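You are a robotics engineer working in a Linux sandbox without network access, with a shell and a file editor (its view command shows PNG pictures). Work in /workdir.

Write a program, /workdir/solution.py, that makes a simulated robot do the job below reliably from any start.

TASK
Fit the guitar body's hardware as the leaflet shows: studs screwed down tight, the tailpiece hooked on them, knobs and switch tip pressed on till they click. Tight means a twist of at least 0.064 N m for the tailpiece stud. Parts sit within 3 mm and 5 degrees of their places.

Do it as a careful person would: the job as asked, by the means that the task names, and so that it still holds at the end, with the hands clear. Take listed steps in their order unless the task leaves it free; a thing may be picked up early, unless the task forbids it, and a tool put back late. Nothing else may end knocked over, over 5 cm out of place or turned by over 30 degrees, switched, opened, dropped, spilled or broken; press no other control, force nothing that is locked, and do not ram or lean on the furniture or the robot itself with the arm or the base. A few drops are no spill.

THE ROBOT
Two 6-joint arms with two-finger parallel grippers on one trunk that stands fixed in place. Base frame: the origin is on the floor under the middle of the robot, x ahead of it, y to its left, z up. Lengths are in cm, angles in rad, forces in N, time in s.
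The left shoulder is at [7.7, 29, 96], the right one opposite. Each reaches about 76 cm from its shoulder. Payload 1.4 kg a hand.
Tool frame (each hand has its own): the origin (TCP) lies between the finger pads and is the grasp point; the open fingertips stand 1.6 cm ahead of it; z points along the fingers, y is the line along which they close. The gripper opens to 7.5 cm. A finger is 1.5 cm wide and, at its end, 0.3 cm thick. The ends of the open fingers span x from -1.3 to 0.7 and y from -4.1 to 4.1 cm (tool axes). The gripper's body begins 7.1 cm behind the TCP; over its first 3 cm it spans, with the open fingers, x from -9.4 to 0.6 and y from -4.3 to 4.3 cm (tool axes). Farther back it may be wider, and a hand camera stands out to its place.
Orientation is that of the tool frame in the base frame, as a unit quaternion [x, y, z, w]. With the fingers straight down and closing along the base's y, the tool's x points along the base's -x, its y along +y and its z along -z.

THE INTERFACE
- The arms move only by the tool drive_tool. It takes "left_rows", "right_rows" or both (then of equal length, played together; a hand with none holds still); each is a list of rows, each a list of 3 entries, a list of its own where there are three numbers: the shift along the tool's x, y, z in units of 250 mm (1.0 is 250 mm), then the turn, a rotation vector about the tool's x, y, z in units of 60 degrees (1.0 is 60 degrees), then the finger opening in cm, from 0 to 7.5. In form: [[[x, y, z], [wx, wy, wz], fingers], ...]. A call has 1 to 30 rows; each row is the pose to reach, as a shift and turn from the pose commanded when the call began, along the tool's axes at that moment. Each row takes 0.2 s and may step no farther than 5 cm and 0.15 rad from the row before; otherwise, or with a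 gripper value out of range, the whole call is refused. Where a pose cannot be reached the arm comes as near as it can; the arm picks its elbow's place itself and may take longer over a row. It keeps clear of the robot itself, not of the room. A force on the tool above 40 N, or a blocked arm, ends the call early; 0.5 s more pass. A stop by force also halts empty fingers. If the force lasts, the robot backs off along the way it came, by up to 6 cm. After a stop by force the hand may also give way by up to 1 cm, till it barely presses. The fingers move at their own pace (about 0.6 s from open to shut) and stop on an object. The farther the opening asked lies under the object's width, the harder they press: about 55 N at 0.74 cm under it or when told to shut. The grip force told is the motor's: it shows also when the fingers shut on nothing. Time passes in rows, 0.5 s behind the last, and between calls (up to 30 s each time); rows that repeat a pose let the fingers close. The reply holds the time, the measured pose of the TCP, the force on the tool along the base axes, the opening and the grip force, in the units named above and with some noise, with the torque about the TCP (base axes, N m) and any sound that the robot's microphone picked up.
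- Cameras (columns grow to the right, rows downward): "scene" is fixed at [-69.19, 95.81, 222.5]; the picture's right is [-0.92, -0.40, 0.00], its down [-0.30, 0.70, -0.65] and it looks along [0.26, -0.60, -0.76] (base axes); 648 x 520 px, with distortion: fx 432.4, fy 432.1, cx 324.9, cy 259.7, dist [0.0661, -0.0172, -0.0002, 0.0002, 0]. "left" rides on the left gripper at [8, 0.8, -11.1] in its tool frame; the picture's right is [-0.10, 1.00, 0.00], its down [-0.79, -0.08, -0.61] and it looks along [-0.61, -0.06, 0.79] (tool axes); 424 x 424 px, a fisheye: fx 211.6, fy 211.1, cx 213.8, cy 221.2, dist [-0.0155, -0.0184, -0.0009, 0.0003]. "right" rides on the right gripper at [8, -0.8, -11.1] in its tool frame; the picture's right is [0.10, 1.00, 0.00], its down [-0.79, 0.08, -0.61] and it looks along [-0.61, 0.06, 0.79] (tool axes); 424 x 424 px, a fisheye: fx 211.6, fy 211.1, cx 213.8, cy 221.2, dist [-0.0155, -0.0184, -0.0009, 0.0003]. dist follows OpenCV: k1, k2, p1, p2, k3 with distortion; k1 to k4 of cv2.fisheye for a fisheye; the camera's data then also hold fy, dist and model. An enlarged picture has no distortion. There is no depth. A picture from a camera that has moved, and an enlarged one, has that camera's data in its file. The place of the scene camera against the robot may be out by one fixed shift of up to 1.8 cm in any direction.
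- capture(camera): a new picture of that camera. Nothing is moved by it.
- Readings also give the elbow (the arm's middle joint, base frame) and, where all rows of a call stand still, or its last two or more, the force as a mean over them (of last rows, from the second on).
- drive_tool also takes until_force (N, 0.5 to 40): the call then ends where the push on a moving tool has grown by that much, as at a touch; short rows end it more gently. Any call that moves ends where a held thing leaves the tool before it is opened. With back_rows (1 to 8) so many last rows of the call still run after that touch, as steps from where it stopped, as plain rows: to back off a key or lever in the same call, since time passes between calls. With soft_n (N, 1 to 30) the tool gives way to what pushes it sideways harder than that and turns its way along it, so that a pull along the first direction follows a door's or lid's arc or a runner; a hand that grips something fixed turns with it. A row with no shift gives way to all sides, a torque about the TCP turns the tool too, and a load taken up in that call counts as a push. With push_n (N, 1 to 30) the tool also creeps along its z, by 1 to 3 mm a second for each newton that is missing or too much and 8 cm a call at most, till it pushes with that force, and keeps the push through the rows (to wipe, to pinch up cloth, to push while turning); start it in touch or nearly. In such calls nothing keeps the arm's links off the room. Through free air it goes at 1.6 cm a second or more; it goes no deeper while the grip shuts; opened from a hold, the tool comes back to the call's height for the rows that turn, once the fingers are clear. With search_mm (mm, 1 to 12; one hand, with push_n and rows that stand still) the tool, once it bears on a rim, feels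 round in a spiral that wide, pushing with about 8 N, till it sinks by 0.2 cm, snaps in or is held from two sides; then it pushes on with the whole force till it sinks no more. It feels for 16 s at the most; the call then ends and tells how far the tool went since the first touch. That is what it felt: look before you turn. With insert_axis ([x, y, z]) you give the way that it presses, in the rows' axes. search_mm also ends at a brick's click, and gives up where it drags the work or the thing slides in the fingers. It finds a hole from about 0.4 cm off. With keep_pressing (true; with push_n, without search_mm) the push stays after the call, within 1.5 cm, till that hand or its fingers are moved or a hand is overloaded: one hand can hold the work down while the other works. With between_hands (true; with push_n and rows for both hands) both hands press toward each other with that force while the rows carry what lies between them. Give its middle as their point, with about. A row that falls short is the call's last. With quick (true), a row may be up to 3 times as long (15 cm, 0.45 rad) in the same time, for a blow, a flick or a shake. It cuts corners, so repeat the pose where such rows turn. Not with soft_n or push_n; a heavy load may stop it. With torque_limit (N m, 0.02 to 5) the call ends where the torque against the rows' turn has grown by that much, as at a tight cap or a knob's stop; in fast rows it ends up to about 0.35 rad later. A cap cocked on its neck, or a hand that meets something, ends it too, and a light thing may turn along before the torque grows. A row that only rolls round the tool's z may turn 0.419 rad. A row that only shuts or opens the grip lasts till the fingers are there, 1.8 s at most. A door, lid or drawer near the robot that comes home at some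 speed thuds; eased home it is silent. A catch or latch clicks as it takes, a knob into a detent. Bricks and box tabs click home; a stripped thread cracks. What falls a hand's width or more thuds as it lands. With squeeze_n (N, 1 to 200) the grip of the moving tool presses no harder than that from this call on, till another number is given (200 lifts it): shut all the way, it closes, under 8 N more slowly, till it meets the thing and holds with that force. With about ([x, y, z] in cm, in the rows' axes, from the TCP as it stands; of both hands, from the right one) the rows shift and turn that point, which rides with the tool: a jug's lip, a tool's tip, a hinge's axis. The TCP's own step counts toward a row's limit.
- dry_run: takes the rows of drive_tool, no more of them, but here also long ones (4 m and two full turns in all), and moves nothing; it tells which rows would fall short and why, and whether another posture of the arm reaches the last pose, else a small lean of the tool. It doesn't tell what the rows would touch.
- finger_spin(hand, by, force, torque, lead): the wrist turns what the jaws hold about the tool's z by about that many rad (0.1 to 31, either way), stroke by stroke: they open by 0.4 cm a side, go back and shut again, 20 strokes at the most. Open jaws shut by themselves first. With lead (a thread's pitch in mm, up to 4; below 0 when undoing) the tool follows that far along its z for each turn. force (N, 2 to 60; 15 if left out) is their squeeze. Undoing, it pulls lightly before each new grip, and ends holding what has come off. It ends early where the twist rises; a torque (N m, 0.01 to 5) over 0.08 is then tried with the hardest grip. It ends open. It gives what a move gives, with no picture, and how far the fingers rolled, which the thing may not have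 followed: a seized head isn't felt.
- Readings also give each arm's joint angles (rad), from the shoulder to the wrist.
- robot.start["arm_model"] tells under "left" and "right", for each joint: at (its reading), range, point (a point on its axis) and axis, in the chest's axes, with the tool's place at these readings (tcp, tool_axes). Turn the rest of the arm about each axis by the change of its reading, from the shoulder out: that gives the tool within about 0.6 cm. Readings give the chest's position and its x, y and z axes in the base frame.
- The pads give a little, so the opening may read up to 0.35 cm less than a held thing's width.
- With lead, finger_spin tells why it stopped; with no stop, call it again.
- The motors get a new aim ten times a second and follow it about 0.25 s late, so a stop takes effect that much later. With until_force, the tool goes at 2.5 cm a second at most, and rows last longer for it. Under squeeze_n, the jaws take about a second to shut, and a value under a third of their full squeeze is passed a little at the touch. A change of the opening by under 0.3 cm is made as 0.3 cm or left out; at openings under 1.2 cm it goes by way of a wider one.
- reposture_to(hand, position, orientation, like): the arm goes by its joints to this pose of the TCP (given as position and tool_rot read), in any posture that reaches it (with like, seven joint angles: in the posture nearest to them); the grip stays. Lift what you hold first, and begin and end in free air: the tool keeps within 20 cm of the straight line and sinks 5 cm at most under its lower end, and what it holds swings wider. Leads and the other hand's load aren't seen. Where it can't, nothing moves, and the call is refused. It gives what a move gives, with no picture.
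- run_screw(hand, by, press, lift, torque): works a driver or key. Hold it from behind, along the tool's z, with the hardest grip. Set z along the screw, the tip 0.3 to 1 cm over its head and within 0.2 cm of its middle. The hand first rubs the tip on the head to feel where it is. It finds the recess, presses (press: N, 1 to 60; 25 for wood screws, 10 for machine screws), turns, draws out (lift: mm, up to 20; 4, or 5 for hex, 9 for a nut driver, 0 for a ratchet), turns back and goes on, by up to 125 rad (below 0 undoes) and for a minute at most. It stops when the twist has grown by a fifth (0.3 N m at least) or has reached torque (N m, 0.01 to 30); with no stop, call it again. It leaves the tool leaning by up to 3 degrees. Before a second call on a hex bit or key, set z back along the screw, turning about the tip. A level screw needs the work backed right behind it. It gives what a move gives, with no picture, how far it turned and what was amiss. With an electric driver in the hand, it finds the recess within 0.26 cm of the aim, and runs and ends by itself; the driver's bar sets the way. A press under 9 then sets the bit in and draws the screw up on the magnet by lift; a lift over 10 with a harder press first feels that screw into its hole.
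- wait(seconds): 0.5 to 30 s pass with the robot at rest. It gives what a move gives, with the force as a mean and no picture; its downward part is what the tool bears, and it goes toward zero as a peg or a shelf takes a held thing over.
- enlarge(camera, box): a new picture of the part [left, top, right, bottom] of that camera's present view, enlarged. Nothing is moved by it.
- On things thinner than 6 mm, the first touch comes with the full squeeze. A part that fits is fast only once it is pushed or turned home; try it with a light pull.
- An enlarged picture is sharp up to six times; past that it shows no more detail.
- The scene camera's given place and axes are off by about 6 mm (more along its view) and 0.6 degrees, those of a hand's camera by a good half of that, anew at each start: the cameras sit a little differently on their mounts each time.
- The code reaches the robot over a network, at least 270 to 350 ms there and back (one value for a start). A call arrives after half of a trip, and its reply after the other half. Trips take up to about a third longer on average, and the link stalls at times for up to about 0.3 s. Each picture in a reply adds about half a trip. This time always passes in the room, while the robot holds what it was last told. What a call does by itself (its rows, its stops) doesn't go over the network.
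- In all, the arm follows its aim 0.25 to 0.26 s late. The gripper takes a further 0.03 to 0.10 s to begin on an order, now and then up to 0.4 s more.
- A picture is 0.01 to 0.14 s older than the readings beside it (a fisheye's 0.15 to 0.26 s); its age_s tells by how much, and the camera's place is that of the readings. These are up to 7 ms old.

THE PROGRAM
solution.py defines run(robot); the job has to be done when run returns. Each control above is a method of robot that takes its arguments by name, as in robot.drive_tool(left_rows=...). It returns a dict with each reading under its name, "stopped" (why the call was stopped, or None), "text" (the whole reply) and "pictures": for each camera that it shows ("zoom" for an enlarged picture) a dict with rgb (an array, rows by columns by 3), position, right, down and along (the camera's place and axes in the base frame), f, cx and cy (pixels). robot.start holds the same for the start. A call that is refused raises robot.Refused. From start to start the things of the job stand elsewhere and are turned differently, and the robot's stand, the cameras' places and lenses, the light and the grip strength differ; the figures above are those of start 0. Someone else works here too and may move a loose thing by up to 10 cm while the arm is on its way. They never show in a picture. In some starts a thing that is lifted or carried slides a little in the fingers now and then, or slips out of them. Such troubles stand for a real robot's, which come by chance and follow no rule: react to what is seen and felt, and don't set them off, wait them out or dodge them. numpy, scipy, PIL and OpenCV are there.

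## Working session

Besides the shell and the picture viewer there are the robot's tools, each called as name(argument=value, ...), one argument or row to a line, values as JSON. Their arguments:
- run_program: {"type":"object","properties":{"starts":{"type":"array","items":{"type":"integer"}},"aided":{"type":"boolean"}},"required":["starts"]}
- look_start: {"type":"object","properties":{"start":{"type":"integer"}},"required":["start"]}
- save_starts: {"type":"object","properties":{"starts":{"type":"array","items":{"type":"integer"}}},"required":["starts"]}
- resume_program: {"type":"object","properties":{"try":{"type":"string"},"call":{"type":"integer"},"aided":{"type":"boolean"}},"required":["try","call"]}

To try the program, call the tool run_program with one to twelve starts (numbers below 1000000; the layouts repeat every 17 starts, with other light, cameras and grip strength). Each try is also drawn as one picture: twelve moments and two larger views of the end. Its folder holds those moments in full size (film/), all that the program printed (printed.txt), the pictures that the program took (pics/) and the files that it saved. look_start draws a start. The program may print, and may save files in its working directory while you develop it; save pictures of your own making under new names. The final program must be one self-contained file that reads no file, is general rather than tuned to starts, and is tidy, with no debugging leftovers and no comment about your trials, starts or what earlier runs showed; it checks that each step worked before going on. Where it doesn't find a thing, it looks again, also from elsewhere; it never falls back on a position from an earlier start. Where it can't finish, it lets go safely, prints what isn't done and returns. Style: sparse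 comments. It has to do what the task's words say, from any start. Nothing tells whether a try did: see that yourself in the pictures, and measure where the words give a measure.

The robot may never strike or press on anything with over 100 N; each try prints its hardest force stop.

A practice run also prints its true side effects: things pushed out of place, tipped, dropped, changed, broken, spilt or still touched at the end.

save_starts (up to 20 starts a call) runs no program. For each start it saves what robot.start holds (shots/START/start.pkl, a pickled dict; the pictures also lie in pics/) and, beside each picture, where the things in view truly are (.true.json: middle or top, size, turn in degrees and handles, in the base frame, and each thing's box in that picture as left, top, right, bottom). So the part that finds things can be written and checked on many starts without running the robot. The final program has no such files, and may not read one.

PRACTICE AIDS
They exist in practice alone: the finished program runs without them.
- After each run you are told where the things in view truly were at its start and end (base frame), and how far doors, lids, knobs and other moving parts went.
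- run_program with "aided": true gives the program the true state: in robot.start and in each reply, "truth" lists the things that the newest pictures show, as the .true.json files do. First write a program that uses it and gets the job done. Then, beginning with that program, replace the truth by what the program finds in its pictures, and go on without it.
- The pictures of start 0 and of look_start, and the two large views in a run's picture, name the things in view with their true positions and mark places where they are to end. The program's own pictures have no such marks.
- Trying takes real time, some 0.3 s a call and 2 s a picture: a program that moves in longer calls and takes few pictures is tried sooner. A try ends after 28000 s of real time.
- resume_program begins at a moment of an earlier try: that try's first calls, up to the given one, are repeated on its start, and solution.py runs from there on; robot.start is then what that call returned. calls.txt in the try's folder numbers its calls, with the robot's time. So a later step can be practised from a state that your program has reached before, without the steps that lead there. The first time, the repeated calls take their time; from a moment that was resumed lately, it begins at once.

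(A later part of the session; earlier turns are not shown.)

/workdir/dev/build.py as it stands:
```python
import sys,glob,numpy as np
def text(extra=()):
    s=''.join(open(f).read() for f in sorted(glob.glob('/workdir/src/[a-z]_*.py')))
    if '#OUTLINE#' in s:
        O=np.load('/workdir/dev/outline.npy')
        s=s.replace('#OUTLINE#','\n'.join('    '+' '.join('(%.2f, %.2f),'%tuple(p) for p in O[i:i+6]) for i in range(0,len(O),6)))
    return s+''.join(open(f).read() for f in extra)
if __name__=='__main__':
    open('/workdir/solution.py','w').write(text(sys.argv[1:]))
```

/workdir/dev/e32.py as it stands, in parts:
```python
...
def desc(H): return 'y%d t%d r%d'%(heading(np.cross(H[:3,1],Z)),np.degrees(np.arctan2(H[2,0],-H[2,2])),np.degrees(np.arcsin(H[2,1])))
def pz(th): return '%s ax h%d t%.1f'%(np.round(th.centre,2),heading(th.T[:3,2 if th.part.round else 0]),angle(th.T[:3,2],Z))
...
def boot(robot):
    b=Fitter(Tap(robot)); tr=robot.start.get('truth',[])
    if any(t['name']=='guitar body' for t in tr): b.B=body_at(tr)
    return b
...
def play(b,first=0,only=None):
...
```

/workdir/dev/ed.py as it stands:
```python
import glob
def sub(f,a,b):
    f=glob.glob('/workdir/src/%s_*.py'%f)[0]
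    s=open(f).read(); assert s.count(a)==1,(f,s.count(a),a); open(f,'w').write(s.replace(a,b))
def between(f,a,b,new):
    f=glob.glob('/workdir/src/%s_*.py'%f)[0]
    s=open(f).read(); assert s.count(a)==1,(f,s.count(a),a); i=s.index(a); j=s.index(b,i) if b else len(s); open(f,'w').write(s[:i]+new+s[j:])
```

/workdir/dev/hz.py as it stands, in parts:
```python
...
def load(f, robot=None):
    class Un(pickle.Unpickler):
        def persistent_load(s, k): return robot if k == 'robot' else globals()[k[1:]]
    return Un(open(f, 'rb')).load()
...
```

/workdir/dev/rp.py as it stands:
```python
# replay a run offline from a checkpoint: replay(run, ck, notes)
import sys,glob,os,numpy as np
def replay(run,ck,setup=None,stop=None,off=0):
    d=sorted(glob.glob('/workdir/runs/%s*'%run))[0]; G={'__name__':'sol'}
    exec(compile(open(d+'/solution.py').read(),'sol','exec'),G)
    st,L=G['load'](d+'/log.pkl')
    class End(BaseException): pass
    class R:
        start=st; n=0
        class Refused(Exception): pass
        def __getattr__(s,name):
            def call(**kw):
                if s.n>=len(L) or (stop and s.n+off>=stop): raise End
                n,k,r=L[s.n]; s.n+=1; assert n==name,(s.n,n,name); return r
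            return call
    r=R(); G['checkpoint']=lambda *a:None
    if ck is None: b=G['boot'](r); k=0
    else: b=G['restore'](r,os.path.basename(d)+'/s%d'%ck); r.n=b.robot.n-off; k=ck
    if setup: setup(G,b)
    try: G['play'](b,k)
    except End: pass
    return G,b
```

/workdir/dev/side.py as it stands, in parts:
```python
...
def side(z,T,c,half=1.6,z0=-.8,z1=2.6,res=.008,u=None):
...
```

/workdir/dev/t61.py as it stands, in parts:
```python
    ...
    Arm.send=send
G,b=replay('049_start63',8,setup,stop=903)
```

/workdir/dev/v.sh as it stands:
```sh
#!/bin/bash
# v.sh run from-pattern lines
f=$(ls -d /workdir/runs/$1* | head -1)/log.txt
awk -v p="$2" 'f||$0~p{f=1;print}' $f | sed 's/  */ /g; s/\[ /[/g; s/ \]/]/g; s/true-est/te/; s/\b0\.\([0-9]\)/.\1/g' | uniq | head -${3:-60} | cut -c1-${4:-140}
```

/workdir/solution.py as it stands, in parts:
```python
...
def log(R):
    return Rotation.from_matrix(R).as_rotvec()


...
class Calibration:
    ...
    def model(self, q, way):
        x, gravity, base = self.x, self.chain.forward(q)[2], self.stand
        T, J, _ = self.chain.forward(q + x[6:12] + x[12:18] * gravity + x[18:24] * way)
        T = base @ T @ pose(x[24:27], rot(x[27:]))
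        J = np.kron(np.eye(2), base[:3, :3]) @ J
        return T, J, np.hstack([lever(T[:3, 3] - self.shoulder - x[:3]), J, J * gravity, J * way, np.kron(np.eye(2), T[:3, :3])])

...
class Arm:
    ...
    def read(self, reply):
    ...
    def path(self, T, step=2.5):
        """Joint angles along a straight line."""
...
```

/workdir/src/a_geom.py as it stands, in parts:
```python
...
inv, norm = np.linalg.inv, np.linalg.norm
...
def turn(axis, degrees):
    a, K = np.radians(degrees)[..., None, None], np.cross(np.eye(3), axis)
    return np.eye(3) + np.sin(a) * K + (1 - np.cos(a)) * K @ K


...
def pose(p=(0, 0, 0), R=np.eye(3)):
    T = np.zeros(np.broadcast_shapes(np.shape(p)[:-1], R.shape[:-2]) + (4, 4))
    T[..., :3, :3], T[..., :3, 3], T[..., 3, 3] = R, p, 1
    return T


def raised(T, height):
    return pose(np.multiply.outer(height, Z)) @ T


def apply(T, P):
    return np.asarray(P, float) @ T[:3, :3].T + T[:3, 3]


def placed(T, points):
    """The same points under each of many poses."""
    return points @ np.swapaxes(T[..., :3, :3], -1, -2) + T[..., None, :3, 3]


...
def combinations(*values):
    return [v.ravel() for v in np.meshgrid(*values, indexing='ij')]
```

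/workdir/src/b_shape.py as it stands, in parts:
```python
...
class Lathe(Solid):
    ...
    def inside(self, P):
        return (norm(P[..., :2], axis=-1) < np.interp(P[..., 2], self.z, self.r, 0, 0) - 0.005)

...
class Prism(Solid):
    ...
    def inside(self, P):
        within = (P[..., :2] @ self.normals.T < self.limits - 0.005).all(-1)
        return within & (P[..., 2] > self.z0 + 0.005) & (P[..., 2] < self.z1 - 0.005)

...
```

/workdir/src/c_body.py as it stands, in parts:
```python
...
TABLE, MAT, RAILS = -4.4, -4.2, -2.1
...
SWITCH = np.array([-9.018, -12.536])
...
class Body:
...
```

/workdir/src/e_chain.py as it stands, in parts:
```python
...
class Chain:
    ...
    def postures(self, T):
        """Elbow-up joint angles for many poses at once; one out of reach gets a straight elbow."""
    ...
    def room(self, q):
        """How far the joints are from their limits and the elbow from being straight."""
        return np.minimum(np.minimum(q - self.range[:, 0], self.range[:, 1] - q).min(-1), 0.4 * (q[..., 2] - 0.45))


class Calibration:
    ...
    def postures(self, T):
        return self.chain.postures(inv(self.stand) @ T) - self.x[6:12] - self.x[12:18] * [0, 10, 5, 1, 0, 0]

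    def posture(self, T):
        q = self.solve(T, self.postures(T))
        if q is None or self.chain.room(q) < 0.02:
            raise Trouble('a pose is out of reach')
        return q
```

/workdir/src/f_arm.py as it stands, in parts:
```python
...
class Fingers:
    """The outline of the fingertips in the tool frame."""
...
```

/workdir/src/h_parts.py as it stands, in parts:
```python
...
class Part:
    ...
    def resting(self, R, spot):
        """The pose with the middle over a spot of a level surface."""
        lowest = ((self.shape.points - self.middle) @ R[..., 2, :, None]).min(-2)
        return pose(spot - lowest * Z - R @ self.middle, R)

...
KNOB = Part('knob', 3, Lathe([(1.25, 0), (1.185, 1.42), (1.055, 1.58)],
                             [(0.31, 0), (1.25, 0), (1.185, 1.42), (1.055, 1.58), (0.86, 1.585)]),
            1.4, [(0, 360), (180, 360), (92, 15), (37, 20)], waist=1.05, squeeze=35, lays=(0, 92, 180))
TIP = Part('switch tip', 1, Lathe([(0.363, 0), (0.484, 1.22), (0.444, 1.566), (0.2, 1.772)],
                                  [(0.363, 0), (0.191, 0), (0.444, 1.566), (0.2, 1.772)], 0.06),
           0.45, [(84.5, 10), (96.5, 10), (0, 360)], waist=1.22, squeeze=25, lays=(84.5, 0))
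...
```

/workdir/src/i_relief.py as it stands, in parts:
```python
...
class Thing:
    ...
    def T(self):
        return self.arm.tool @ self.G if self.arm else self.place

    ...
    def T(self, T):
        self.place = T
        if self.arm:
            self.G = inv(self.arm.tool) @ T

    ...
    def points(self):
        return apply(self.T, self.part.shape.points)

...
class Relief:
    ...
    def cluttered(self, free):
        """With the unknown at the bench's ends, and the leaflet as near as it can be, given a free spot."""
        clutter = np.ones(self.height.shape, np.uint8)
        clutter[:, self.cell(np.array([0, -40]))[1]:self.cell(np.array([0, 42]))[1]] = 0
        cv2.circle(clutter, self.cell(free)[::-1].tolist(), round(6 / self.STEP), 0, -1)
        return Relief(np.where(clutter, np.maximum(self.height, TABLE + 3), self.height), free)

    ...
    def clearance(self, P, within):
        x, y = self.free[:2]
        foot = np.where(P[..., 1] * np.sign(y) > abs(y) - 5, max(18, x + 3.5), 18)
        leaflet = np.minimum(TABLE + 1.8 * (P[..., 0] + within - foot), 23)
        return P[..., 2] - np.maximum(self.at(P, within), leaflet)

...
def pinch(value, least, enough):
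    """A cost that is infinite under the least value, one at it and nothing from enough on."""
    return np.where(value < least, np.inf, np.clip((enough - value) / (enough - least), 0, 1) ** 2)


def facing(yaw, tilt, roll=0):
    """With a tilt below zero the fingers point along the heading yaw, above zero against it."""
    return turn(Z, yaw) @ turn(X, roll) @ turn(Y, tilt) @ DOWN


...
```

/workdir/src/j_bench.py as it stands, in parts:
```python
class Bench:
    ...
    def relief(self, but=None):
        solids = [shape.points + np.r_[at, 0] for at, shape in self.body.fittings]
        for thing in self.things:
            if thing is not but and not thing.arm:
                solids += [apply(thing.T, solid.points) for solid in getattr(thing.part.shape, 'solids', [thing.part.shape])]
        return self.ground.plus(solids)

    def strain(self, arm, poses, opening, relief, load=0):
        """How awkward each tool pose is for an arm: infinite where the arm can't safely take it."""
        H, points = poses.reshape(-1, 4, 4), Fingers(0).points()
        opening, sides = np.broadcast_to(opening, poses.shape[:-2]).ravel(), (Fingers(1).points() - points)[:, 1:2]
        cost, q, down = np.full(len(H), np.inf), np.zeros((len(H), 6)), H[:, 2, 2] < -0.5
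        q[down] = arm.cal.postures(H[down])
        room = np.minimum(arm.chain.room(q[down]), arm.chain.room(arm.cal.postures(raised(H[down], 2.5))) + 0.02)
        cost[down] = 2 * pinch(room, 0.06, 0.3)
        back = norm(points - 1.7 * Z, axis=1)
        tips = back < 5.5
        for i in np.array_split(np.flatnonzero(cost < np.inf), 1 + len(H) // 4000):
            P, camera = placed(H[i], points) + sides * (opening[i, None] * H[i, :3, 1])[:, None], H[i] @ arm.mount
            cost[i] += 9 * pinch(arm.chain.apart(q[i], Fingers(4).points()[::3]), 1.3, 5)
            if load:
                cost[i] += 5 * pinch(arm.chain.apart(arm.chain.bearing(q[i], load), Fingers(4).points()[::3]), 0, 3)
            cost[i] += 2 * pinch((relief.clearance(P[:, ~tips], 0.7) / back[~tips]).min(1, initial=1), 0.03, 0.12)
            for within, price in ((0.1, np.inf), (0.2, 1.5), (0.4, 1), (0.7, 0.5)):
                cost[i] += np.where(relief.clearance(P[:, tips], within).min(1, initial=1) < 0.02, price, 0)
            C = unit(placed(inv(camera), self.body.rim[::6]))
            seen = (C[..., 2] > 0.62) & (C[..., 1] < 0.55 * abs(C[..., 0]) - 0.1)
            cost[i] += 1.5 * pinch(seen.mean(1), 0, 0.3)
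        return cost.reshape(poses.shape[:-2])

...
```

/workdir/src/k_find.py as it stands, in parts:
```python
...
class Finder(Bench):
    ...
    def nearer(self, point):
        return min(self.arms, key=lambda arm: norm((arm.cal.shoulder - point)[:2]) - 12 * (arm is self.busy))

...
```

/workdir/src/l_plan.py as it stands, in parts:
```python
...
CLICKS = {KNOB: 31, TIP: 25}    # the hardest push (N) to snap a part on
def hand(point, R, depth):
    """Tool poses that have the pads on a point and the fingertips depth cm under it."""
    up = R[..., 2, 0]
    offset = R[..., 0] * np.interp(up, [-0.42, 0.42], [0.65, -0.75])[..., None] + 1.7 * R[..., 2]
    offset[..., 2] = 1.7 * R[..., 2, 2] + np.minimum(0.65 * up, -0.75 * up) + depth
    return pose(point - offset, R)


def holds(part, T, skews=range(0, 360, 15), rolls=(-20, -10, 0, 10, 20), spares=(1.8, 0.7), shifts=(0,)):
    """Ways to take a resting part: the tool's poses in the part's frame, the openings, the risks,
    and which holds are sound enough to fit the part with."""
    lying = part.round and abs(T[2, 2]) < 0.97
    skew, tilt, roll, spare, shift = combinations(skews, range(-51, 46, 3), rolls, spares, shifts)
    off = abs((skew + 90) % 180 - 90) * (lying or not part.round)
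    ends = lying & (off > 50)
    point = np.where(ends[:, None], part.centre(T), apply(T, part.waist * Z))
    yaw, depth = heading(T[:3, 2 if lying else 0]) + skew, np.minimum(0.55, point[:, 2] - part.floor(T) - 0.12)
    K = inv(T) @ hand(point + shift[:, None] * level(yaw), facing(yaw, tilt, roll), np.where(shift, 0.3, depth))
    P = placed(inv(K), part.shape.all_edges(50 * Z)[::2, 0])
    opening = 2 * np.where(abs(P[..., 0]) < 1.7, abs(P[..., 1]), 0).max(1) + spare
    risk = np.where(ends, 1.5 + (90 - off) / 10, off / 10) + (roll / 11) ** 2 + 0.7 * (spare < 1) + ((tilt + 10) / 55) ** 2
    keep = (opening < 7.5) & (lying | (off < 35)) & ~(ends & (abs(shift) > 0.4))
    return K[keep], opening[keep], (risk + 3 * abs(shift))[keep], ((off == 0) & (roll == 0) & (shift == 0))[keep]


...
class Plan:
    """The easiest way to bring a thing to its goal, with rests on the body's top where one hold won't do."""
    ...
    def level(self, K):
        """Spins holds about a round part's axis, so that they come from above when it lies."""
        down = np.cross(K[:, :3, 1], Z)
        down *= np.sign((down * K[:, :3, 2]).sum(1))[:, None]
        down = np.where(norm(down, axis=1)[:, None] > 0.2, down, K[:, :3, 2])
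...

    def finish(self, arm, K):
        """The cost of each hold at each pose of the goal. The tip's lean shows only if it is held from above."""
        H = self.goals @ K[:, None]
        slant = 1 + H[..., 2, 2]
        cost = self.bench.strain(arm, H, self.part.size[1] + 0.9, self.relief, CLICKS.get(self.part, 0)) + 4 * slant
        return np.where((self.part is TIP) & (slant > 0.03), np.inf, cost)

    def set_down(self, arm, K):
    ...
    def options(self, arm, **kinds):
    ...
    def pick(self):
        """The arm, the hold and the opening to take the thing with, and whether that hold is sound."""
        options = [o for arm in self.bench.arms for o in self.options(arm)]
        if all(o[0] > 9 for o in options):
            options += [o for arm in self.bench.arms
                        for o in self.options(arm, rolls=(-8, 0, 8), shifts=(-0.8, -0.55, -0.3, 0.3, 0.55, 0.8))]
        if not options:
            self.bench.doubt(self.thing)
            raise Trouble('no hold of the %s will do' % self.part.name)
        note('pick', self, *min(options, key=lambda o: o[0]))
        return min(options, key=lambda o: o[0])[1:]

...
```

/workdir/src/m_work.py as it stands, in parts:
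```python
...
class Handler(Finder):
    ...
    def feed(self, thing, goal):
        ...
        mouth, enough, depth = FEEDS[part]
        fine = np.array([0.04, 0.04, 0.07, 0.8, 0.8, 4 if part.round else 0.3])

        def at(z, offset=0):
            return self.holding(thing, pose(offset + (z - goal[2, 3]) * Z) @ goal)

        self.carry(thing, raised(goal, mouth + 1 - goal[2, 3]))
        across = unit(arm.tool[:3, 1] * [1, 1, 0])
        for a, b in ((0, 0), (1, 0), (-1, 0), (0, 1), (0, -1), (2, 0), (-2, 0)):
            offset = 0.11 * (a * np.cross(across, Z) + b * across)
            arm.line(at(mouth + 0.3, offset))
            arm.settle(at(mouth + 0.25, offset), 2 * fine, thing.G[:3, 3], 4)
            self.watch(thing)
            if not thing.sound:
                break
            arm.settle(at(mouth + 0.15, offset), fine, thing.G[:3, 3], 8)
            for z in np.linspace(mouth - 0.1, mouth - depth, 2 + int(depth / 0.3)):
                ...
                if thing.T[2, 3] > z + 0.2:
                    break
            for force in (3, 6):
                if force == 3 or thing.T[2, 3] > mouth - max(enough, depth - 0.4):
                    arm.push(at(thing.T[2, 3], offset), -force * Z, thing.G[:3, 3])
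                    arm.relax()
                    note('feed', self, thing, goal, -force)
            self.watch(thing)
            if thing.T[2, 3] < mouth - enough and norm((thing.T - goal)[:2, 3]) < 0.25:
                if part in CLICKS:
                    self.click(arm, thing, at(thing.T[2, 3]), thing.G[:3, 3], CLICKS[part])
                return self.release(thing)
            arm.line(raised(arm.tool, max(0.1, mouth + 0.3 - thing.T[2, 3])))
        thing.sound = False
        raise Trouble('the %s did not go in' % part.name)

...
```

```bash
cd /workdir/dev; cat > t62.py <<'EOF'
from rp import *
G,b=replay('049_start63',9,None,stop=909)
globals().update({k:v for k,v in G.items() if k not in('G','b')})
th=b.seats[9].thing; print([(t.part.name,np.round(t.centre,1),round(float(t.score),2)) for t in b.things if not t.fitted])
arm=b.right; print('shoulder',arm.cal.shoulder, np.round(arm.cal.x[:18],3))
K,o,risk,sound=holds(TIP,th.T,rolls=(-8,0,8),shifts=(-0.8,-0.55,-0.3,0.3,0.55,0.8))
H=th.T@K; q=arm.cal.postures(H); room=arm.chain.room(q); room2=arm.chain.room(arm.cal.postures(raised(H,2.5)))+.02
rel=b.relief(th).cluttered(th.centre); c=b.strain(arm,H,o,rel)
print(len(H),(room>.06).sum(),(np.minimum(room,room2)>.06).sum(),(c<np.inf).sum())
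P=Fingers(0).points(); back=norm(P-1.7*Z,axis=1)
for i in np.argsort(-room)[:200:10]:
    cl=rel.clearance(placed(H[i],P),.7)/back; k=np.where(back<5.5,9,cl).argmin()
    print(desc(H[i]),'%.2f %.2f'%(room[i],room2[i]),np.round(q[i],2),'%.1f'%c[i],'%.3f'%cl[k],P[k],np.round(placed(H[i],P)[k],1))
EOF
python3 t62.py 2>&1 | tail -24 | cut -c1-220
```

```text
Trying again: no hold of the switch tip will do
[('parts board', array([ 0.5, 29. , -3.6]), 0.77), ('knob board', array([-10. , -27.6,  -3.9]), 0.89), ('switch tip', array([ 24.9, -35.4,  -4. ]), 0.73)]
shoulder [-41.413 -25.102  17.61 ] [-2.85  -9.454 -0.054 -0.005 -0.015  0.044  0.042 -0.023  0.008 -0.1   -0.024 -0.005  0.     0.002  0.001  0.005  0.012  0.   ]
20592 0 0 0
y-14 t-51 r7 0.00 0.03 [-0.02  1.52  0.46  0.38  1.69  0.26] inf 0.068 [  9.8  -2.5 -11.8] [  8.  -33.8  -3.2]
y120 t-6 r0 -0.09 -0.07 [ 0.01  1.53  0.23  1.54  1.5  -2.09] inf -0.798 [-3.775 -4.5   -7.1  ] [ 27.2 -30.    4.9]
y120 t-6 r0 -0.09 -0.07 [ 0.01  1.53  0.23  1.54  1.5  -2.09] inf -0.820 [-3.775 -4.5   -7.1  ] [ 27.3 -30.2   4.9]
y120 t0 r-7 -0.09 -0.07 [-0.01  1.53  0.23  1.36  1.52 -2.1 ] inf -0.538 [-5.025 -4.5   -7.1  ] [ 25.9 -30.3   5.1]
y120 t-6 r-7 -0.09 -0.07 [-0.01  1.53  0.23  1.42  1.43 -2.11] inf -0.433 [-5.025 -4.5   -7.1  ] [ 25.5 -29.8   5.6]
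y120 t-9 r0 -0.09 -0.07 [-0.01  1.53  0.23  1.57  1.46 -2.12] inf -0.750 [-5.025 -4.5   -7.1  ] [ 27.3 -30.2   5.3]
y120 t0 r0 -0.09 -0.07 [ 0.03  1.53  0.23  1.48  1.59 -2.07] inf -0.814 [-3.775 -4.5   -7.1  ] [ 27.  -29.8   4.5]
y120 t0 r0 -0.09 -0.07 [ 0.03  1.53  0.23  1.48  1.59 -2.07] inf -0.814 [-3.775 -4.5   -7.1  ] [ 27.  -29.8   4.5]
y120 t-3 r0 -0.09 -0.07 [ 0.    1.53  0.23  1.51  1.54 -2.1 ] inf -0.770 [-5.025 -4.5   -7.1  ] [ 27.2 -30.    4.8]
y120 t-3 r0 -0.09 -0.07 [ 0.    1.53  0.23  1.51  1.54 -2.1 ] inf -0.770 [-5.025 -4.5   -7.1  ] [ 27.2 -30.    4.8]
y-44 t-9 r-7 -0.09 -0.07 [-0.02  1.53  0.23  1.47  1.8   0.75] inf -0.885 [ -1.543   5.5   -10.   ] [ 29.9 -30.2   6.7]
y-44 t-11 r7 -0.09 -0.07 [-0.06  1.53  0.23  1.24  1.62  0.73] inf 0.246 [-9.4    3.938 -7.1  ] [ 32.1 -39.    6.9]
y105 t44 r0 -0.09 -0.07 [ 0.2   1.65  0.23  1.3   2.37 -1.66] inf -1.863 [-4.736 -1.067 -2.8  ] [ 24.4 -28.7  -3.9]
y-44 t-11 r7 -0.09 -0.07 [-0.06  1.53  0.23  1.24  1.63  0.73] inf 0.269 [-9.4    3.938 -7.1  ] [ 32.  -38.8   6.9]
y120 t-9 r0 -0.09 -0.07 [-0.01  1.53  0.23  1.57  1.46 -2.11] inf -0.701 [-5.025 -4.5   -7.1  ] [ 27.  -29.7   5.3]
y120 t-9 r0 -0.09 -0.07 [-0.01  1.53  0.23  1.57  1.46 -2.12] inf -0.750 [-5.025 -4.5   -7.1  ] [ 27.3 -30.2   5.3]
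y120 t-12 r0 -0.09 -0.08 [-0.02  1.53  0.23  1.6   1.41 -2.13] inf -0.608 [-6.275 -4.5   -7.1  ] [ 26.9 -29.5   5.8]
y-44 t-9 r-7 -0.09 -0.07 [-0.02  1.53  0.23  1.46  1.8   0.75] inf -0.825 [ -0.114   5.5   -10.   ] [ 29.3 -29.6   6.5]
y120 t-12 r0 -0.09 -0.08 [-0.03  1.53  0.23  1.6   1.41 -2.14] inf -0.627 [-6.275 -4.5   -7.1  ] [ 27.  -29.7   5.8]
y120 t11 r-7 -0.09 -0.07 [ 0.04  1.55  0.23  1.24  1.71 -2.05] inf -0.718 [-5.603 -1.2   -3.6  ] [ 22.9 -30.3   0. ]
```

```bash
cd /workdir/dev; cat > t63.py <<'EOF'
import sys,glob,numpy as np,os
from rp import *
CEN={0:(49.5,3.05),1:(34.5,-1.95),2:(39.5,-1.95),3:(34.5,3.05),4:(39.5,13.05),5:(39.5,8.05),6:(44.5,13.05),7:(49.5,3.05),8:(34.5,-6.95),9:(49.5,8.05),10:(39.5,13.05),11:(34.5,8.05),12:(49.5,3.05),13:(34.5,13.05),14:(44.5,-1.95),15:(44.5,13.05),16:(39.5,3.05)}
for run in sys.argv[1:]:
    d=sorted(glob.glob('/workdir/runs/%s*'%run))[0]; G={'__name__':'sol'}
    exec(compile(open(d+'/solution.py').read(),'sol','exec'),G)
    k=int(d.split('start')[1])%17; cks=sorted(glob.glob(d+'/s*.ck'),key=os.path.getmtime)
    for ck in (cks[0],cks[-1]):
        n,b=G['load'](ck)
        for A in b.arms:
            c=A.cal; B=G['pose'](-np.r_[CEN[k],78.4]); p=A.chain.points[1]
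            res=np.array([G['gap'](c.model(q,w)[0],T) for q,w,T,W in c.sightings]); chi=np.array([r@s[3]@r for r,s in zip(res,c.sightings)])
            print(run,os.path.basename(ck),A.side[0],len(res),'base0 err',np.round(G['apply'](c.base,p)-G['apply'](B,p),1),'est err',np.round(G['apply'](c.stand,p)-G['apply'](B,p),1),'sd',np.round(np.sqrt(np.diag(c.cov)[:3]),1),'off',np.round(c.x[6:12],2),'sag',np.round(c.x[13:17]*1000,0),'chi %.1f'%np.median(chi))
EOF
python3 t63.py 049_start63 049_start68 048 047 046 2>&1 | sed 's/  */ /g' | cut -c1-220
```

```text
049_start63 s0.ck l 12 base0 err [ 1.4 -1.8 0. ] est err [-1.2 0.1 0. ] sd [0.1 0.1 0.2] off [ 0. 0.01 -0.02 -0.03 0. -0.03] sag [ 1. 1. 5. 13.] chi 2.4
049_start63 s0.ck r 11 base0 err [0.5 9.1 0. ] est err [-2.5 -0.3 -0.1] sd [0.1 0.1 0.3] off [ 0.04 -0.02 -0. -0.09 -0.02 -0.01] sag [2. 2. 4. 2.] chi 2.3
049_start63 s9.ck l 39 base0 err [ 1.4 -1.8 0. ] est err [-1.1 -0. 0. ] sd [0.1 0.1 0.1] off [ 0. 0. -0. -0.04 0. -0.03] sag [ 1. -1. 7. 8.] chi 4.0
049_start63 s9.ck r 35 base0 err [0.5 9.1 0. ] est err [-2.4 -0.3 -0. ] sd [0.1 0.1 0.1] off [ 0.04 -0.02 0.01 -0.1 -0.02 -0. ] sag [ 2. 1. 5. 12.] chi 4.8
049_start68 s0.ck l 12 base0 err [3.1 8.8 0. ] est err [ 2.4 0.1 -0.4] sd [0.1 0.1 0.2] off [-0.08 -0. 0. 0.1 -0.02 -0.04] sag [ 1. 0. 9. 11.] chi 1.4
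049_start68 s0.ck r 12 base0 err [ 2.6 -1.5 0. ] est err [-0. 0.1 0.3] sd [0.1 0.1 0.3] off [-0.04 0.02 -0.01 0.01 -0.01 -0.06] sag [1. 1. 1. 5.] chi 2.9
049_start68 s10.ck l 51 base0 err [3.1 8.8 0. ] est err [ 2.4 0. -0.2] sd [0.1 0.1 0.1] off [-0.09 0. 0.01 0.1 -0.02 -0.04] sag [ 1. 0. 11. 11.] chi 3.0
049_start68 s10.ck r 42 base0 err [ 2.6 -1.5 0. ] est err [0.1 0.2 0.2] sd [0. 0.1 0.1] off [-0.04 0.02 0.01 0.01 -0.01 -0.06] sag [ 1. -1. 9. 26.] chi 4.4
048 s0.ck l 13 base0 err [ 1. -0.4 0. ] est err [-1.2 0.3 -0.2] sd [0.1 0.1 0.2] off [ 0. 0.01 -0.02 -0.03 0.02 0.05] sag [ 0. 0. 9. 10.] chi 2.7
048 s0.ck r 13 base0 err [0.3 2. 0. ] est err [-0.2 0. -0.1] sd [0.1 0.1 0.2] off [-0. 0.01 0.01 -0.01 -0.02 -0.04] sag [ 1. -1. 10. -3.] chi 2.3
048 s10.ck l 42 base0 err [ 1. -0.4 0. ] est err [-1.1 0.3 -0.2] sd [0. 0.1 0.1] off [ 0. -0. -0.01 -0.03 0.02 0.05] sag [ 1. -1. 10. 2.] chi 3.8
048 s10.ck r 44 base0 err [0.3 2. 0. ] est err [-0.2 0. -0.1] sd [0. 0.1 0.1] off [-0. 0.01 0.01 -0.01 -0.02 -0.04] sag [ 1. -1. 9. -3.] chi 2.7
047 s0.ck l 9 base0 err [1.9 0.8 0. ] est err [-0.4 0.1 -0.5] sd [0.1 0.1 0.2] off [ 0. 0. -0. 0. 0.03 0.04] sag [ 1. -3. 13. 1.] chi 1.9
047 s0.ck r 9 base0 err [4.3 0. 0. ] est err [-1.7 0.3 -0.1] sd [0.1 0.1 0.2] off [-0.04 0. -0.01 -0.05 0.03 -0.08] sag [ 1. -1. 5. 8.] chi 1.5
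047 s5.ck l 31 base0 err [1.9 0.8 0. ] est err [-0.3 0. -0.4] sd [0.1 0.1 0.1] off [ 0. -0.01 0. -0. 0.03 0.04] sag [ 1. -2. 13. 7.] chi 3.4
047 s5.ck r 18 base0 err [4.3 0. 0. ] est err [-1.6 0.2 0. ] sd [0.1 0.1 0.2] off [-0.04 0. -0.01 -0.05 0.03 -0.07] sag [ 1. -0. 7. 9.] chi 1.9
046 s0.ck l 12 base0 err [-1.5 3.7 0. ] est err [ 2.8 -0.2 -0.7] sd [0.1 0.1 0.1] off [ 0. -0. 0. 0.12 0.01 -0. ] sag [ 0. 0. 9. 13.] chi 2.4
046 s0.ck r 12 base0 err [-1.1 0.6 0. ] est err [ 0.2 0.1 -0. ] sd [0.1 0.1 0.2] off [-0. 0. 0.01 0. -0.02 -0.05] sag [ 1. -1. 5. 8.] chi 1.5
046 s7.ck l 50 base0 err [-1.5 3.7 0. ] est err [ 2.9 -0.2 -0.7] sd [0. 0. 0.1] off [ 0. -0.01 0.01 0.12 0.01 -0.01] sag [ 1. -0. 13. 21.] chi 3.8
046 s7.ck r 22 base0 err [-1.1 0.6 0. ] est err [ 0.3 0.2 -0.1] sd [0.1 0.1 0.1] off [-0. -0. 0.01 0. -0.02 -0.05] sag [ 1. 0. 7. 12.] chi 5.7
```

```bash
cd /workdir/dev; cat > t64.py <<'EOF'
import sys,glob,numpy as np,os
from rp import *
from scipy.spatial.transform import Rotation as Ro
for run in sys.argv[1:]:
    d=sorted(glob.glob('/workdir/runs/%s*'%run))[0]; G={'__name__':'sol'}
    exec(compile(open(d+'/solution.py').read(),'sol','exec'),G)
    st,L=G['load'](d+'/log.pkl'); C={s:G['pose'](st[s+'_position'],Ro.from_quat(st[s+'_tool_rot']).as_matrix()) for s in('left','right')}
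    for n,(name,k,r) in enumerate(L):
        if name!='drive_tool': continue
        s='left' if 'left_rows' in k else 'right'; row=k[s+'_rows'][-1]
        M=G['pose'](r[s+'_position'],Ro.from_quat(r[s+'_tool_rot']).as_matrix())
        C[s]=C[s]@G['pose'](np.array(row[0])*25,G['rot'](np.array(row[1])*np.pi/3))
        g=G['gap'](M,C[s]); 
        if np.linalg.norm(g[:3])>7 or 'blocked' in str(r['stopped']): print(run,n+1,s[0],len(k[s+'_rows']),np.round(g[:3],1),'%.1f %.2f'%(np.linalg.norm(g[:3]),np.linalg.norm(g[3:])),np.round(r[s+'_force']),str(r['stopped'])[:50],r.get('heard'))
        if r['stopped'] or np.linalg.norm(g[:3])<3: C[s]=C[s] if not r['stopped'] and np.linalg.norm(g[:3])<3 else M
EOF
python3 t64.py 049_start63 049_start68 048 045 2>&1 | grep -v "left the\|held thi" | cut -c1-150 | head -40
```

```text
049_start63 660 r 5 [-5.1 -3.3 -5.5] 8.2 0.25 [ 3. -0. 16.] None snap
049_start63 735 r 5 [-3.4 -2.  -6.9] 8.0 0.23 [-0. -7. 13.] None None
049_start63 736 r 5 [-5.1 -2.8 -9.1] 10.8 0.33 [ 0. -2. 16.] None snap
049_start63 897 r 5 [-4.6 -5.4 -6.4] 9.6 0.29 [ 0. -1.  2.] stopped in row 5 (right hand): the arm was blocked None
049_start63 898 r 5 [-6.3 -7.7 -8.1] 12.8 0.40 [1. 1. 2.] stopped in row 5 (right hand): the arm was blocked None
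049_start63 899 r 8 [-8.2 -9.9 -9.5] 16.0 0.51 [3. 4. 1.] stopped in row 8 (right hand): the arm was blocked None
049_start63 900 r 8 [-10.1 -12.  -10.4] 18.9 0.62 [ 3.  4. -0.] stopped in row 8 (right hand): the arm was blocked snap
049_start68 924 r 5 [-4.  -3.  -5.6] 7.5 0.21 [-0. -1. 16.] None snap
049_start68 980 r 5 [-3.8 -4.2 -6. ] 8.3 0.24 [ 4.  4. 17.] None snap
048 685 r 5 [-2.6 -5.  -5.2] 7.7 0.23 [ 0.  2. 16.] None None
048 686 r 5 [-3.3 -6.4 -6.1] 9.5 0.29 [-0.  1. 21.] None snap
048 739 r 5 [-2.2 -4.6 -5.1] 7.2 0.21 [ 0.  2. 12.] None None
048 740 r 5 [-3.1 -6.2 -6.5] 9.5 0.28 [-0.  1. 16.] None None
048 741 r 5 [-3.9 -8.1 -7.7] 11.9 0.36 [-2. -1. 19.] None snap
045 144 r 5 [-3.9 -6.4 -3.8] 8.4 0.29 [ 0.  1. 19.] None snap
```

```bash
cd /workdir/dev; cat > /tmp/p.py <<'EOF'
from ed import *
sub('m',"norm((thing.T - goal)[:2, 3]) < 0.25:","norm((thing.T - goal)[:2, 3]) < 0.45:")
sub('m',"for a, b in ((0, 0), (1, 0), (-1, 0), (0, 1), (0, -1), (2, 0), (-2, 0)):","for a, b in ((0, 0), (1, 0), (-1, 0), (2, 0), (-2, 0), (0, 1), (0, -1))[:5 + 2 * (thing.failures > 0)]:")
sub('e',"""        return np.minimum(np.minimum(q - self.range[:, 0], self.range[:, 1] - q).min(-1), 0.4 * (q[..., 2] - 0.45))""",
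"""        elbow = np.interp(q[..., 2], [0.2, 0.34, 0.43, 0.6, 1.2], [-0.1, 0, 0.06, 0.07, 0.3])
        return np.minimum(np.minimum(q - self.range[:, 0], self.range[:, 1] - q).min(-1), elbow)""")
sub('j',"        cost[down] = 2 * pinch(room, 0.06, 0.3)\n","        cost[down] = 2 * pinch(room, 0.06, 0.3) + 6 * pinch(q[down, 2], 0.4, 0.65)\n")
sub('l',"skew, tilt, roll, spare, shift = combinations(skews, range(-51, 46, 3), rolls, spares, shifts)","skew, tilt, roll, spare, shift = combinations(skews, range(steepest, 46, 3), rolls, spares, shifts)")
sub('l',"spares=(1.8, 0.7), shifts=(0,)):","spares=(1.8, 0.7), shifts=(0,), steepest=-51):")
sub('l',"""    K = inv(T) @ hand(point + shift[:, None] * level(yaw), facing(yaw, tilt, roll), np.where(shift, 0.3, depth))
""","""    point = point + shift[:, None] * level(yaw)
    K = inv(T) @ hand(point, facing(yaw, tilt, roll), np.where(shift, 0.3, depth))
""")
sub('l',"""    keep = (opening < 7.5) & (lying | (off < 35)) & ~(ends & (abs(shift) > 0.4))
""","""    keep = (opening < 7.5) & (lying | (off < 35)) & ~(ends & (abs(shift) > 0.4))
    keep &= (shift == 0) | part.shape.inside(apply(inv(T), point + 0.1 * np.sign(shift)[:, None] * level(yaw)))
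""")
sub('l',"""            options += [o for arm in self.bench.arms
                        for o in self.options(arm, rolls=(-8, 0, 8), shifts=(-0.8, -0.55, -0.3, 0.3, 0.55, 0.8))]
""","""            shifts = np.array([-3.5, -2.7, -1.8, -1, 0, 1, 1.8, 2.7]) * (0.3 if self.part.round else 0.6)
            options += [o for arm in self.bench.arms for o in self.options(arm, rolls=(-8, 0, 8), shifts=shifts, steepest=-57)]
""")
sub('l',"self.relief, CLICKS.get(self.part, 0)) + 4 * slant\n","self.relief, CLICKS.get(self.part, 0))\n        cost += (7 if self.part is KNOB else 4) * slant\n")
EOF
PYTHONPATH=. python3 /tmp/p.py; cat > t62.py <<'EOF'
import sys,os,time; sys.path.insert(0,'/workdir/dev')
import build
G={'__name__':'sol'}; exec(compile(build.text(['/workdir/dev/hz.py','/workdir/dev/e32.py']),'sol','exec'),G); globals().update({k:v for k,v in G.items() if k!='__name__'})
n,b=load('/workdir/runs/049_start63/s9.ck'); b.body=Body()
th=[t for t in b.things if t.part is TIP][0]; print(pz(th))
for flip in (0,180):
  for x in (24,24.9,25.5,26):
    th.T=TIP.resting(turn(Z,-29+flip)@turn(Y,84.5),np.array([x,-35.4,TABLE])); t0=time.time()
    try:
        arm,K,o,s=Plan(b,th,pose(np.r_[SWITCH,1.35])).pick(); H=th.T@K; print(flip,x,np.round(arm.cal.posture(H),2),np.round(H[:3,3]-th.centre,2),'%.0fs'%(time.time()-t0))
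    except Trouble as e: print(flip,x,e)
EOF
python3 t62.py 2>&1 | tail -24 | cut -c1-220
```

```text
[ 24.7  -35.56  -3.97] ax h-29 t85.5
  pick r 14.0 y-14 t-54 r0 o3.1 
0 24 [0.01 1.45 0.59 0.26 1.8  0.16] [-0.67  0.08  1.2 ] 1s
  pick r 16.7 y-14 t-54 r0 o3.1 
0 24.9 [0.01 1.47 0.56 0.28 1.8  0.16] [-1.46  0.28  1.26] 1s
  pick r 19.9 y-14 t-54 r0 o3.1 
0 25.5 [0.02 1.51 0.47 0.33 1.8  0.16] [-1.69  0.33  1.26] 1s
0 26 no hold of the switch tip will do
  pick r 9.6 y-14 t-54 r0 o3.1 
180 24 [0.02 1.4  0.7  0.21 1.8  0.16] [-1.25  0.4   1.2 ] 2s
  pick r 11.3 y-14 t-54 r0 o3.1 
180 24.9 [0.02 1.46 0.58 0.27 1.8  0.16] [-1.55  0.47  1.26] 1s
  pick r 17.0 y0 t-54 r0 o3.6 
180 25.5 [-0.04  1.48  0.53  0.28  1.55 -0.02] [-1.58  0.14  1.26] 1s
180 26 no hold of the switch tip will do
```

```bash
cd /workdir; cat > dev/e34.py <<'EOF'
@guarded
def run(robot):
    play(boot(robot),0,(9,))
EOF
python3 dev/build.py dev/hz.py dev/e32.py dev/e34.py; sed -i "s/extra = \[l for l in r\['text'\].split('\\\\n') if l and not l.startswith(('left_',/extra = [l for l in r['text'].split('\\\\n') if l and not l.startswith(('stops so far', 'left_',/" dev/hz.py; grep -c "stops so far" dev/hz.py; python3 dev/build.py dev/hz.py dev/e32.py dev/e34.py
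```

```text
1
```

run_program(
  starts=[63],
  aided=true,
)

```text
start 63: the program ran to its end; ended at 312 s after 133 calls; force stops 0; side effects: none; picture: runs/050_start63/film.png
truly, at the start (base frame, cm): soapbar pickup middle [65.5, -25.5, 75.1], turned 90.0 degrees; soapbar pickup middle [54.8, -30.1, 75.1], turned -91.0 degrees; tailpiece middle [56.5, 29.1, 77.0], turned -90.0 degrees; bridge middle [56.5, 34.5, 76.9], turned -90.0 degrees; tailpiece stud middle [33.4, 30.3, 74.6], turned -94.0 degrees; control knob middle [52.1, -23.8, 74.8], turned 74.0 degrees; control knob middle [31.9, -25.4, 75.2], turned 104.0 degrees; control knob middle [38.5, -34.3, 74.8], turned -47.0 degrees; bass ukulele neck middle [39.0, -64.5, 75.4], turned -90.0 degrees; purple power lead middle [38.7, 57.5, 74.3]; purple power plug middle [48.5, 53.5, 74.6], turned -90.0 degrees; knob board middle [39.5, -24.6, 74.8], turned -86.0 degrees; parts board middle [50.0, 32.0, 75.1], turned -90.0 degrees; orange patch plug middle [48.6, 68.5, 74.7], turned -90.0 degrees
truly, at the end (base frame, cm): soapbar pickup middle [65.5, -25.5, 75.1], turned 90.0 degrees; soapbar pickup middle [54.8, -30.1, 75.1], turned -91.0 degrees; tailpiece middle [56.5, 29.1, 77.0], turned -90.0 degrees; bridge middle [56.5, 34.5, 76.9], turned -90.0 degrees; tailpiece stud middle [33.4, 30.3, 74.6], turned -94.0 degrees; tailpiece stud middle [49.4, 40.6, 74.6], turned -159.0 degrees; control knob middle [52.1, -23.8, 74.8], turned 74.0 degrees; control knob middle [31.9, -25.4, 75.2], turned 104.0 degrees; control knob middle [38.5, -34.3, 74.8], turned -47.0 degrees; switch tip middle [74.1, -32.5, 74.4], turned 43.0 degrees; purple power lead middle [38.7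, 57.5, 74.3]; bass ukulele neck middle [39.0, -64.5, 75.4], turned -90.0 degrees; purple power plug middle [48.5, 53.5, 74.6], turned -90.0 degrees; purple power plug middle [48.5, 61.5, 74.6], turned -90.0 degrees; orange patch plug middle [48.6, 68.5, 74.7], turned -90.0 degrees; knob board middle [39.5, -24.6, 74.8], turned -86.0 degrees
Trying again: no hold of the switch tip will do
Trying again: no hold of the switch tip will do
Trying again: no hold of the switch tip will do
Trying again: no hold of the switch tip will do
Trying again: no hold of the switch tip will do
Trying again: no hold of the switch tip will do
Trying again: no hold of the switch tip will do
Trying again: no hold of the switch tip will do
HOPELESS too many troubles
undone ['switch tip'] real 251
```

```bash
cd /workdir/dev; ./v.sh 050 "" 40 200 | tail -28; cat > t62.py <<'EOF'
from rp import *
G,b=replay('050',0,lambda G,b:G.update(play=(lambda f:lambda b,k:f(b,9))(G['play'])),stop=int(sys.argv[1]))
globals().update({k:v for k,v in G.items() if k not in('G','b','sys')})
th=b.seats[9].thing; print([(t.part.name,np.round(t.centre,1),round(float(t.score),2)) for t in b.things if not t.fitted])
arm=b.right; print('shoulder',apply(arm.cal.stand,arm.chain.points[1]), np.round(arm.cal.x[:18],3))
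K,o,risk,sound=holds(TIP,th.T,rolls=(-8,0,8),shifts=(-1.05,-0.8,-0.55,-0.3,0),steepest=-57)
H=th.T@K; q=arm.cal.postures(H); room=arm.chain.room(q); room2=arm.chain.room(arm.cal.postures(raised(H,2.5)))+.02
rel=b.relief(th).cluttered(th.centre); c=b.strain(arm,H,o,rel)
print(len(H),(room>.06).sum(),(np.minimum(room,room2)>.06).sum(),(c<np.inf).sum())
P=Fingers(0).points(); back=norm(P-1.7*Z,axis=1)
for i in np.argsort(-room)[:100:5]:
    cl=rel.clearance(placed(H[i],P),.7)/back; k=np.where(back<5.5,9,cl).argmin()
    print(desc(H[i]),'%.2f %.2f'%(room[i],room2[i]),np.round(q[i],2),'%.1f'%c[i],'%.3f'%cl[k],P[k],np.round(placed(H[i],P)[k],1))
EOF
python3 t62.py 111 2>&1 | tail -24 | cut -c1-320
```

```text
 sight r .73 n=284 [.35 .22 .28 .13 -.42 -.19]
 fingers r .82 [-.07 -.04 .04 .04 -.25 .11]
 sight r .67 n=395 [-.06 -.25 -.08 -1.28 .59 -.19]
 sight r .89 n=71 [-.16 -.25 .12 -.23 .05 .27]
 lead pickup .50 [-23.4 -36.7 -3.4]
 lead knob .49 [-17.7 -28.4 -3.2]
 lead knob .72 [2.6 -26.9 -3.6]
 lead knob .71 [-11.1 -37.4 -3.6]
 lead pickup .91 [16.1 -28.6 -3.3]
 lead pickup .69 [5.4 -33.3 -3.4]
 sight r .67 n=196 [-.04 -.29 .34 -.24 -.17 -.01]
 lead switch tip .72 [24.8 -35.6 -4.]
 lead switch tip .34 [4.7 -47.2 -3.9]
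 lead stud .36 [20.4 18.9 -3.8]
 lead switch tip .43 [14.5 28.7 -3.9]
 lead switch tip .41 [11.4 31.3 -2.4]
survey [('parts board', .8), ('stud', .65), ('tailpiece', .59), ('bridge', .78), ('stud', .82), ('knob board', .9), ('pickup', .5), ('knob', .49), ('knob', .72), ('knob', .71), ('pickup', .91), ('pick
checkpoint s0 call 98 t 207.2
== seat 9 switch tip real 182
 sight r .79 n=61 [.29 -.03 .11 -.07 -.29 -.01]
 locate switch tip .51 [24.86 -35.82 -4.07] ax h-28 t86.4 #102
Trying again: no hold of the switch tip will do
 sight r .00 n=0 [0. 0. 0. 0. 0. 0.]
 locate switch tip .64 [24.76 -35.57 -3.97] ax h-30 t85.9 te [-.16 .02 -.03] y43 t85 #105
Trying again: no hold of the switch tip will do
 sight r .00 n=0 [0. 0. 0. 0. 0. 0.]
 locate switch tip .54 [24.59 -35.88 -4.05] ax h-30 t85.5 te [.01 .33 .05] y43 t85 #109
Trying again: no hold of the switch tip will do
Trying again: no hold of the switch tip will do
[('parts board', array([ 0.3, 29.1, -3.6]), 0.8), ('stud', array([-16.2,  27.4,  -3.8]), 0.65), ('tailpiece', array([ 6.9, 26.2, -1.6]), 0.59), ('bridge', array([ 7. , 31.6, -1.5]), 0.78), ('stud', array([-0.2, 37.8, -3.8]), 0.82), ('knob board', array([-10.1, -27.7,  -3.9]), 0.9), ('knob', array([-17.7, -28.4,  -3.2])
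shoulder [-44.421 -34.508  17.419] [-3.064 -9.427 -0.191 -0.005 -0.012  0.043  0.041 -0.024 -0.002 -0.094 -0.024 -0.008  0.     0.002  0.001  0.006 -0.     0.   ]
12390 122 122 0
y-15 t-57 r7 0.17 0.20 [-0.01  1.35  0.87  0.03  1.73  0.26] inf -0.160 [  9.8  -2.5 -11.8] [  7.5 -33.8  -5. ]
y-15 t-57 r7 0.15 0.17 [-0.02  1.38  0.8   0.06  1.72  0.26] inf -0.160 [  9.8  -2.5 -11.8] [  8.  -33.9  -5. ]
y-15 t-57 r0 0.14 0.17 [0.02 1.38 0.79 0.09 1.83 0.17] inf -0.141 [  9.8   0.  -11.8] [  8.1 -31.5  -4.6]
y-15 t-57 r7 0.14 0.16 [-0.02  1.4   0.77  0.08  1.72  0.26] inf -0.160 [  9.8  -2.5 -11.8] [  8.2 -34.   -5. ]
y0 t-57 r0 0.13 0.16 [-0.04  1.4   0.75  0.09  1.56 -0.01] inf -0.146 [  9.8    1.25 -11.8 ] [  8.3 -34.7  -4.6]
y-15 t-54 r7 0.13 0.15 [-0.02  1.39  0.75  0.16  1.71  0.27] inf -0.109 [  9.8  -2.5 -11.8] [  7.5 -33.9  -4.1]
y-15 t-57 r0 0.12 0.14 [0.02 1.42 0.72 0.13 1.83 0.17] inf -0.147 [  9.8   0.  -11.8] [  8.6 -31.6  -4.6]
y-15 t-54 r7 0.11 0.14 [-0.02  1.41  0.71  0.18  1.71  0.27] inf -0.109 [  9.8  -2.5 -11.8] [  7.7 -34.   -4.1]
y14 t-57 r-8 0.11 0.14 [-0.07  1.43  0.7   0.12  1.39 -0.28] inf -0.198 [  9.8   0.  -11.8] [  9.1 -40.2  -4.7]
y0 t-57 r7 0.10 0.13 [-0.08  1.44  0.69  0.12  1.45  0.09] inf -0.139 [  9.8    1.25 -11.8 ] [  8.6 -34.7  -4.5]
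y-15 t-54 r7 0.10 0.12 [-0.02  1.43  0.67  0.2   1.71  0.27] inf -0.109 [  9.8  -2.5 -11.8] [  7.9 -34.   -4.1]
y-15 t-57 r-8 0.09 0.12 [0.05 1.45 0.65 0.18 1.93 0.07] inf -0.147 [  9.8   0.  -11.8] [  8.4 -31.6  -4.6]
y-30 t-57 r7 0.08 0.11 [0.04 1.46 0.63 0.21 1.99 0.45] inf -0.126 [  8.5   0.  -10.8] [ 11.6 -28.3  -4.1]
y-15 t-54 r7 0.08 0.10 [-0.02  1.45  0.62  0.22  1.71  0.27] inf -0.109 [  9.8  -2.5 -11.8] [  8.2 -34.1  -4.1]
y0 t-54 r-8 0.07 0.10 [-0.01  1.46  0.6   0.23  1.67 -0.1 ] inf -0.115 [  9.8   2.5 -11.8] [  8.3 -33.4  -4.1]
y14 t-54 r-8 0.07 0.09 [-0.06  1.46  0.6   0.24  1.41 -0.29] inf -0.144 [  9.8   0.  -11.8] [  8.8 -40.2  -3.8]
y-30 t-57 r7 0.07 0.09 [0.04 1.48 0.59 0.23 1.99 0.45] inf -0.137 [  8.5   -1.25 -10.8 ] [ 11.2 -29.5  -4.3]
y0 t-54 r7 0.07 0.09 [-0.08  1.48  0.56  0.26  1.45  0.08] inf -0.085 [  9.8    1.25 -11.8 ] [  8.3 -34.8  -3.6]
y-30 t-54 r7 0.07 0.09 [0.04 1.48 0.55 0.32 1.96 0.47] inf -0.075 [  8.5   0.  -10.8] [ 11.2 -28.2  -3.3]
y-15 t-57 r-8 0.07 0.09 [0.05 1.5  0.54 0.23 1.93 0.07] inf -0.147 [  9.8   0.  -11.8] [  8.8 -31.7  -4.6]
```

```bash
cd /workdir; cat > dev/e34.py <<'EOF'
@guarded
def run(robot):
    play(boot(robot),0,(0,1,9))
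EOF
python3 dev/build.py dev/hz.py dev/e32.py dev/e34.py
```

```text
(no output)
```

run_program(
  starts=[63],
  aided=true,
)

```text
start 63: the program ran to its end; ended at 636 s after 328 calls; force stops 0; side effects: none; picture: runs/051_start63/film.png
truly, at the start (base frame, cm): soapbar pickup middle [65.5, -25.5, 75.1], turned 90.0 degrees; soapbar pickup middle [54.8, -30.1, 75.1], turned -91.0 degrees; tailpiece middle [56.5, 29.1, 77.0], turned -90.0 degrees; bridge middle [56.5, 34.5, 76.9], turned -90.0 degrees; tailpiece stud middle [33.4, 30.3, 74.6], turned -94.0 degrees; control knob middle [52.1, -23.8, 74.8], turned 74.0 degrees; control knob middle [31.9, -25.4, 75.2], turned 104.0 degrees; control knob middle [38.5, -34.3, 74.8], turned -47.0 degrees; bass ukulele neck middle [39.0, -64.5, 75.4], turned -90.0 degrees; purple power lead middle [38.7, 57.5, 74.3]; purple power plug middle [48.5, 53.5, 74.6], turned -90.0 degrees; knob board middle [39.5, -24.6, 74.8], turned -86.0 degrees; parts board middle [50.0, 32.0, 75.1], turned -90.0 degrees; orange patch plug middle [48.6, 68.5, 74.7], turned -90.0 degrees
truly, at the end (base frame, cm): soapbar pickup middle [49.5, -6.2, 78.3], turned 90.0 degrees; soapbar pickup middle [49.5, 2.6, 78.3], turned 90.0 degrees; tailpiece middle [56.5, 29.1, 77.0], turned -90.0 degrees; bridge middle [56.5, 34.5, 76.9], turned -90.0 degrees; tailpiece stud middle [33.4, 30.3, 74.6], turned -94.0 degrees; control knob middle [52.1, -23.8, 74.8], turned 74.0 degrees; control knob middle [31.9, -25.4, 75.2], turned 104.0 degrees; control knob middle [38.5, -34.3, 74.8], turned -47.0 degrees; switch tip middle [74.1, -32.5, 74.4], turned 43.0 degrees; bass ukulele neck middle [39.0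, -64.5, 75.4], turned -90.0 degrees; purple power plug middle [48.5, 53.5, 74.6], turned -90.0 degrees; orange patch plug middle [48.6, 68.5, 74.7], turned -90.0 degrees; knob board middle [39.5, -24.6, 74.8], turned -86.0 degrees; parts board middle [50.0, 32.0, 75.1], turned -90.0 degrees
Trying again: the pickup is gone
Trying again: the right arm was held up (stopped in row 8 (right hand): the held thing left the tool; the comm
Trying again: no hold of the switch tip will do
Trying again: no hold of the switch tip will do
Trying again: no hold of the switch tip will do
Trying again: no hold of the switch tip will do
Trying again: no hold of the switch tip will do
Trying again: no hold of the switch tip will do
HOPELESS too many troubles
undone ['switch tip'] real 457
```

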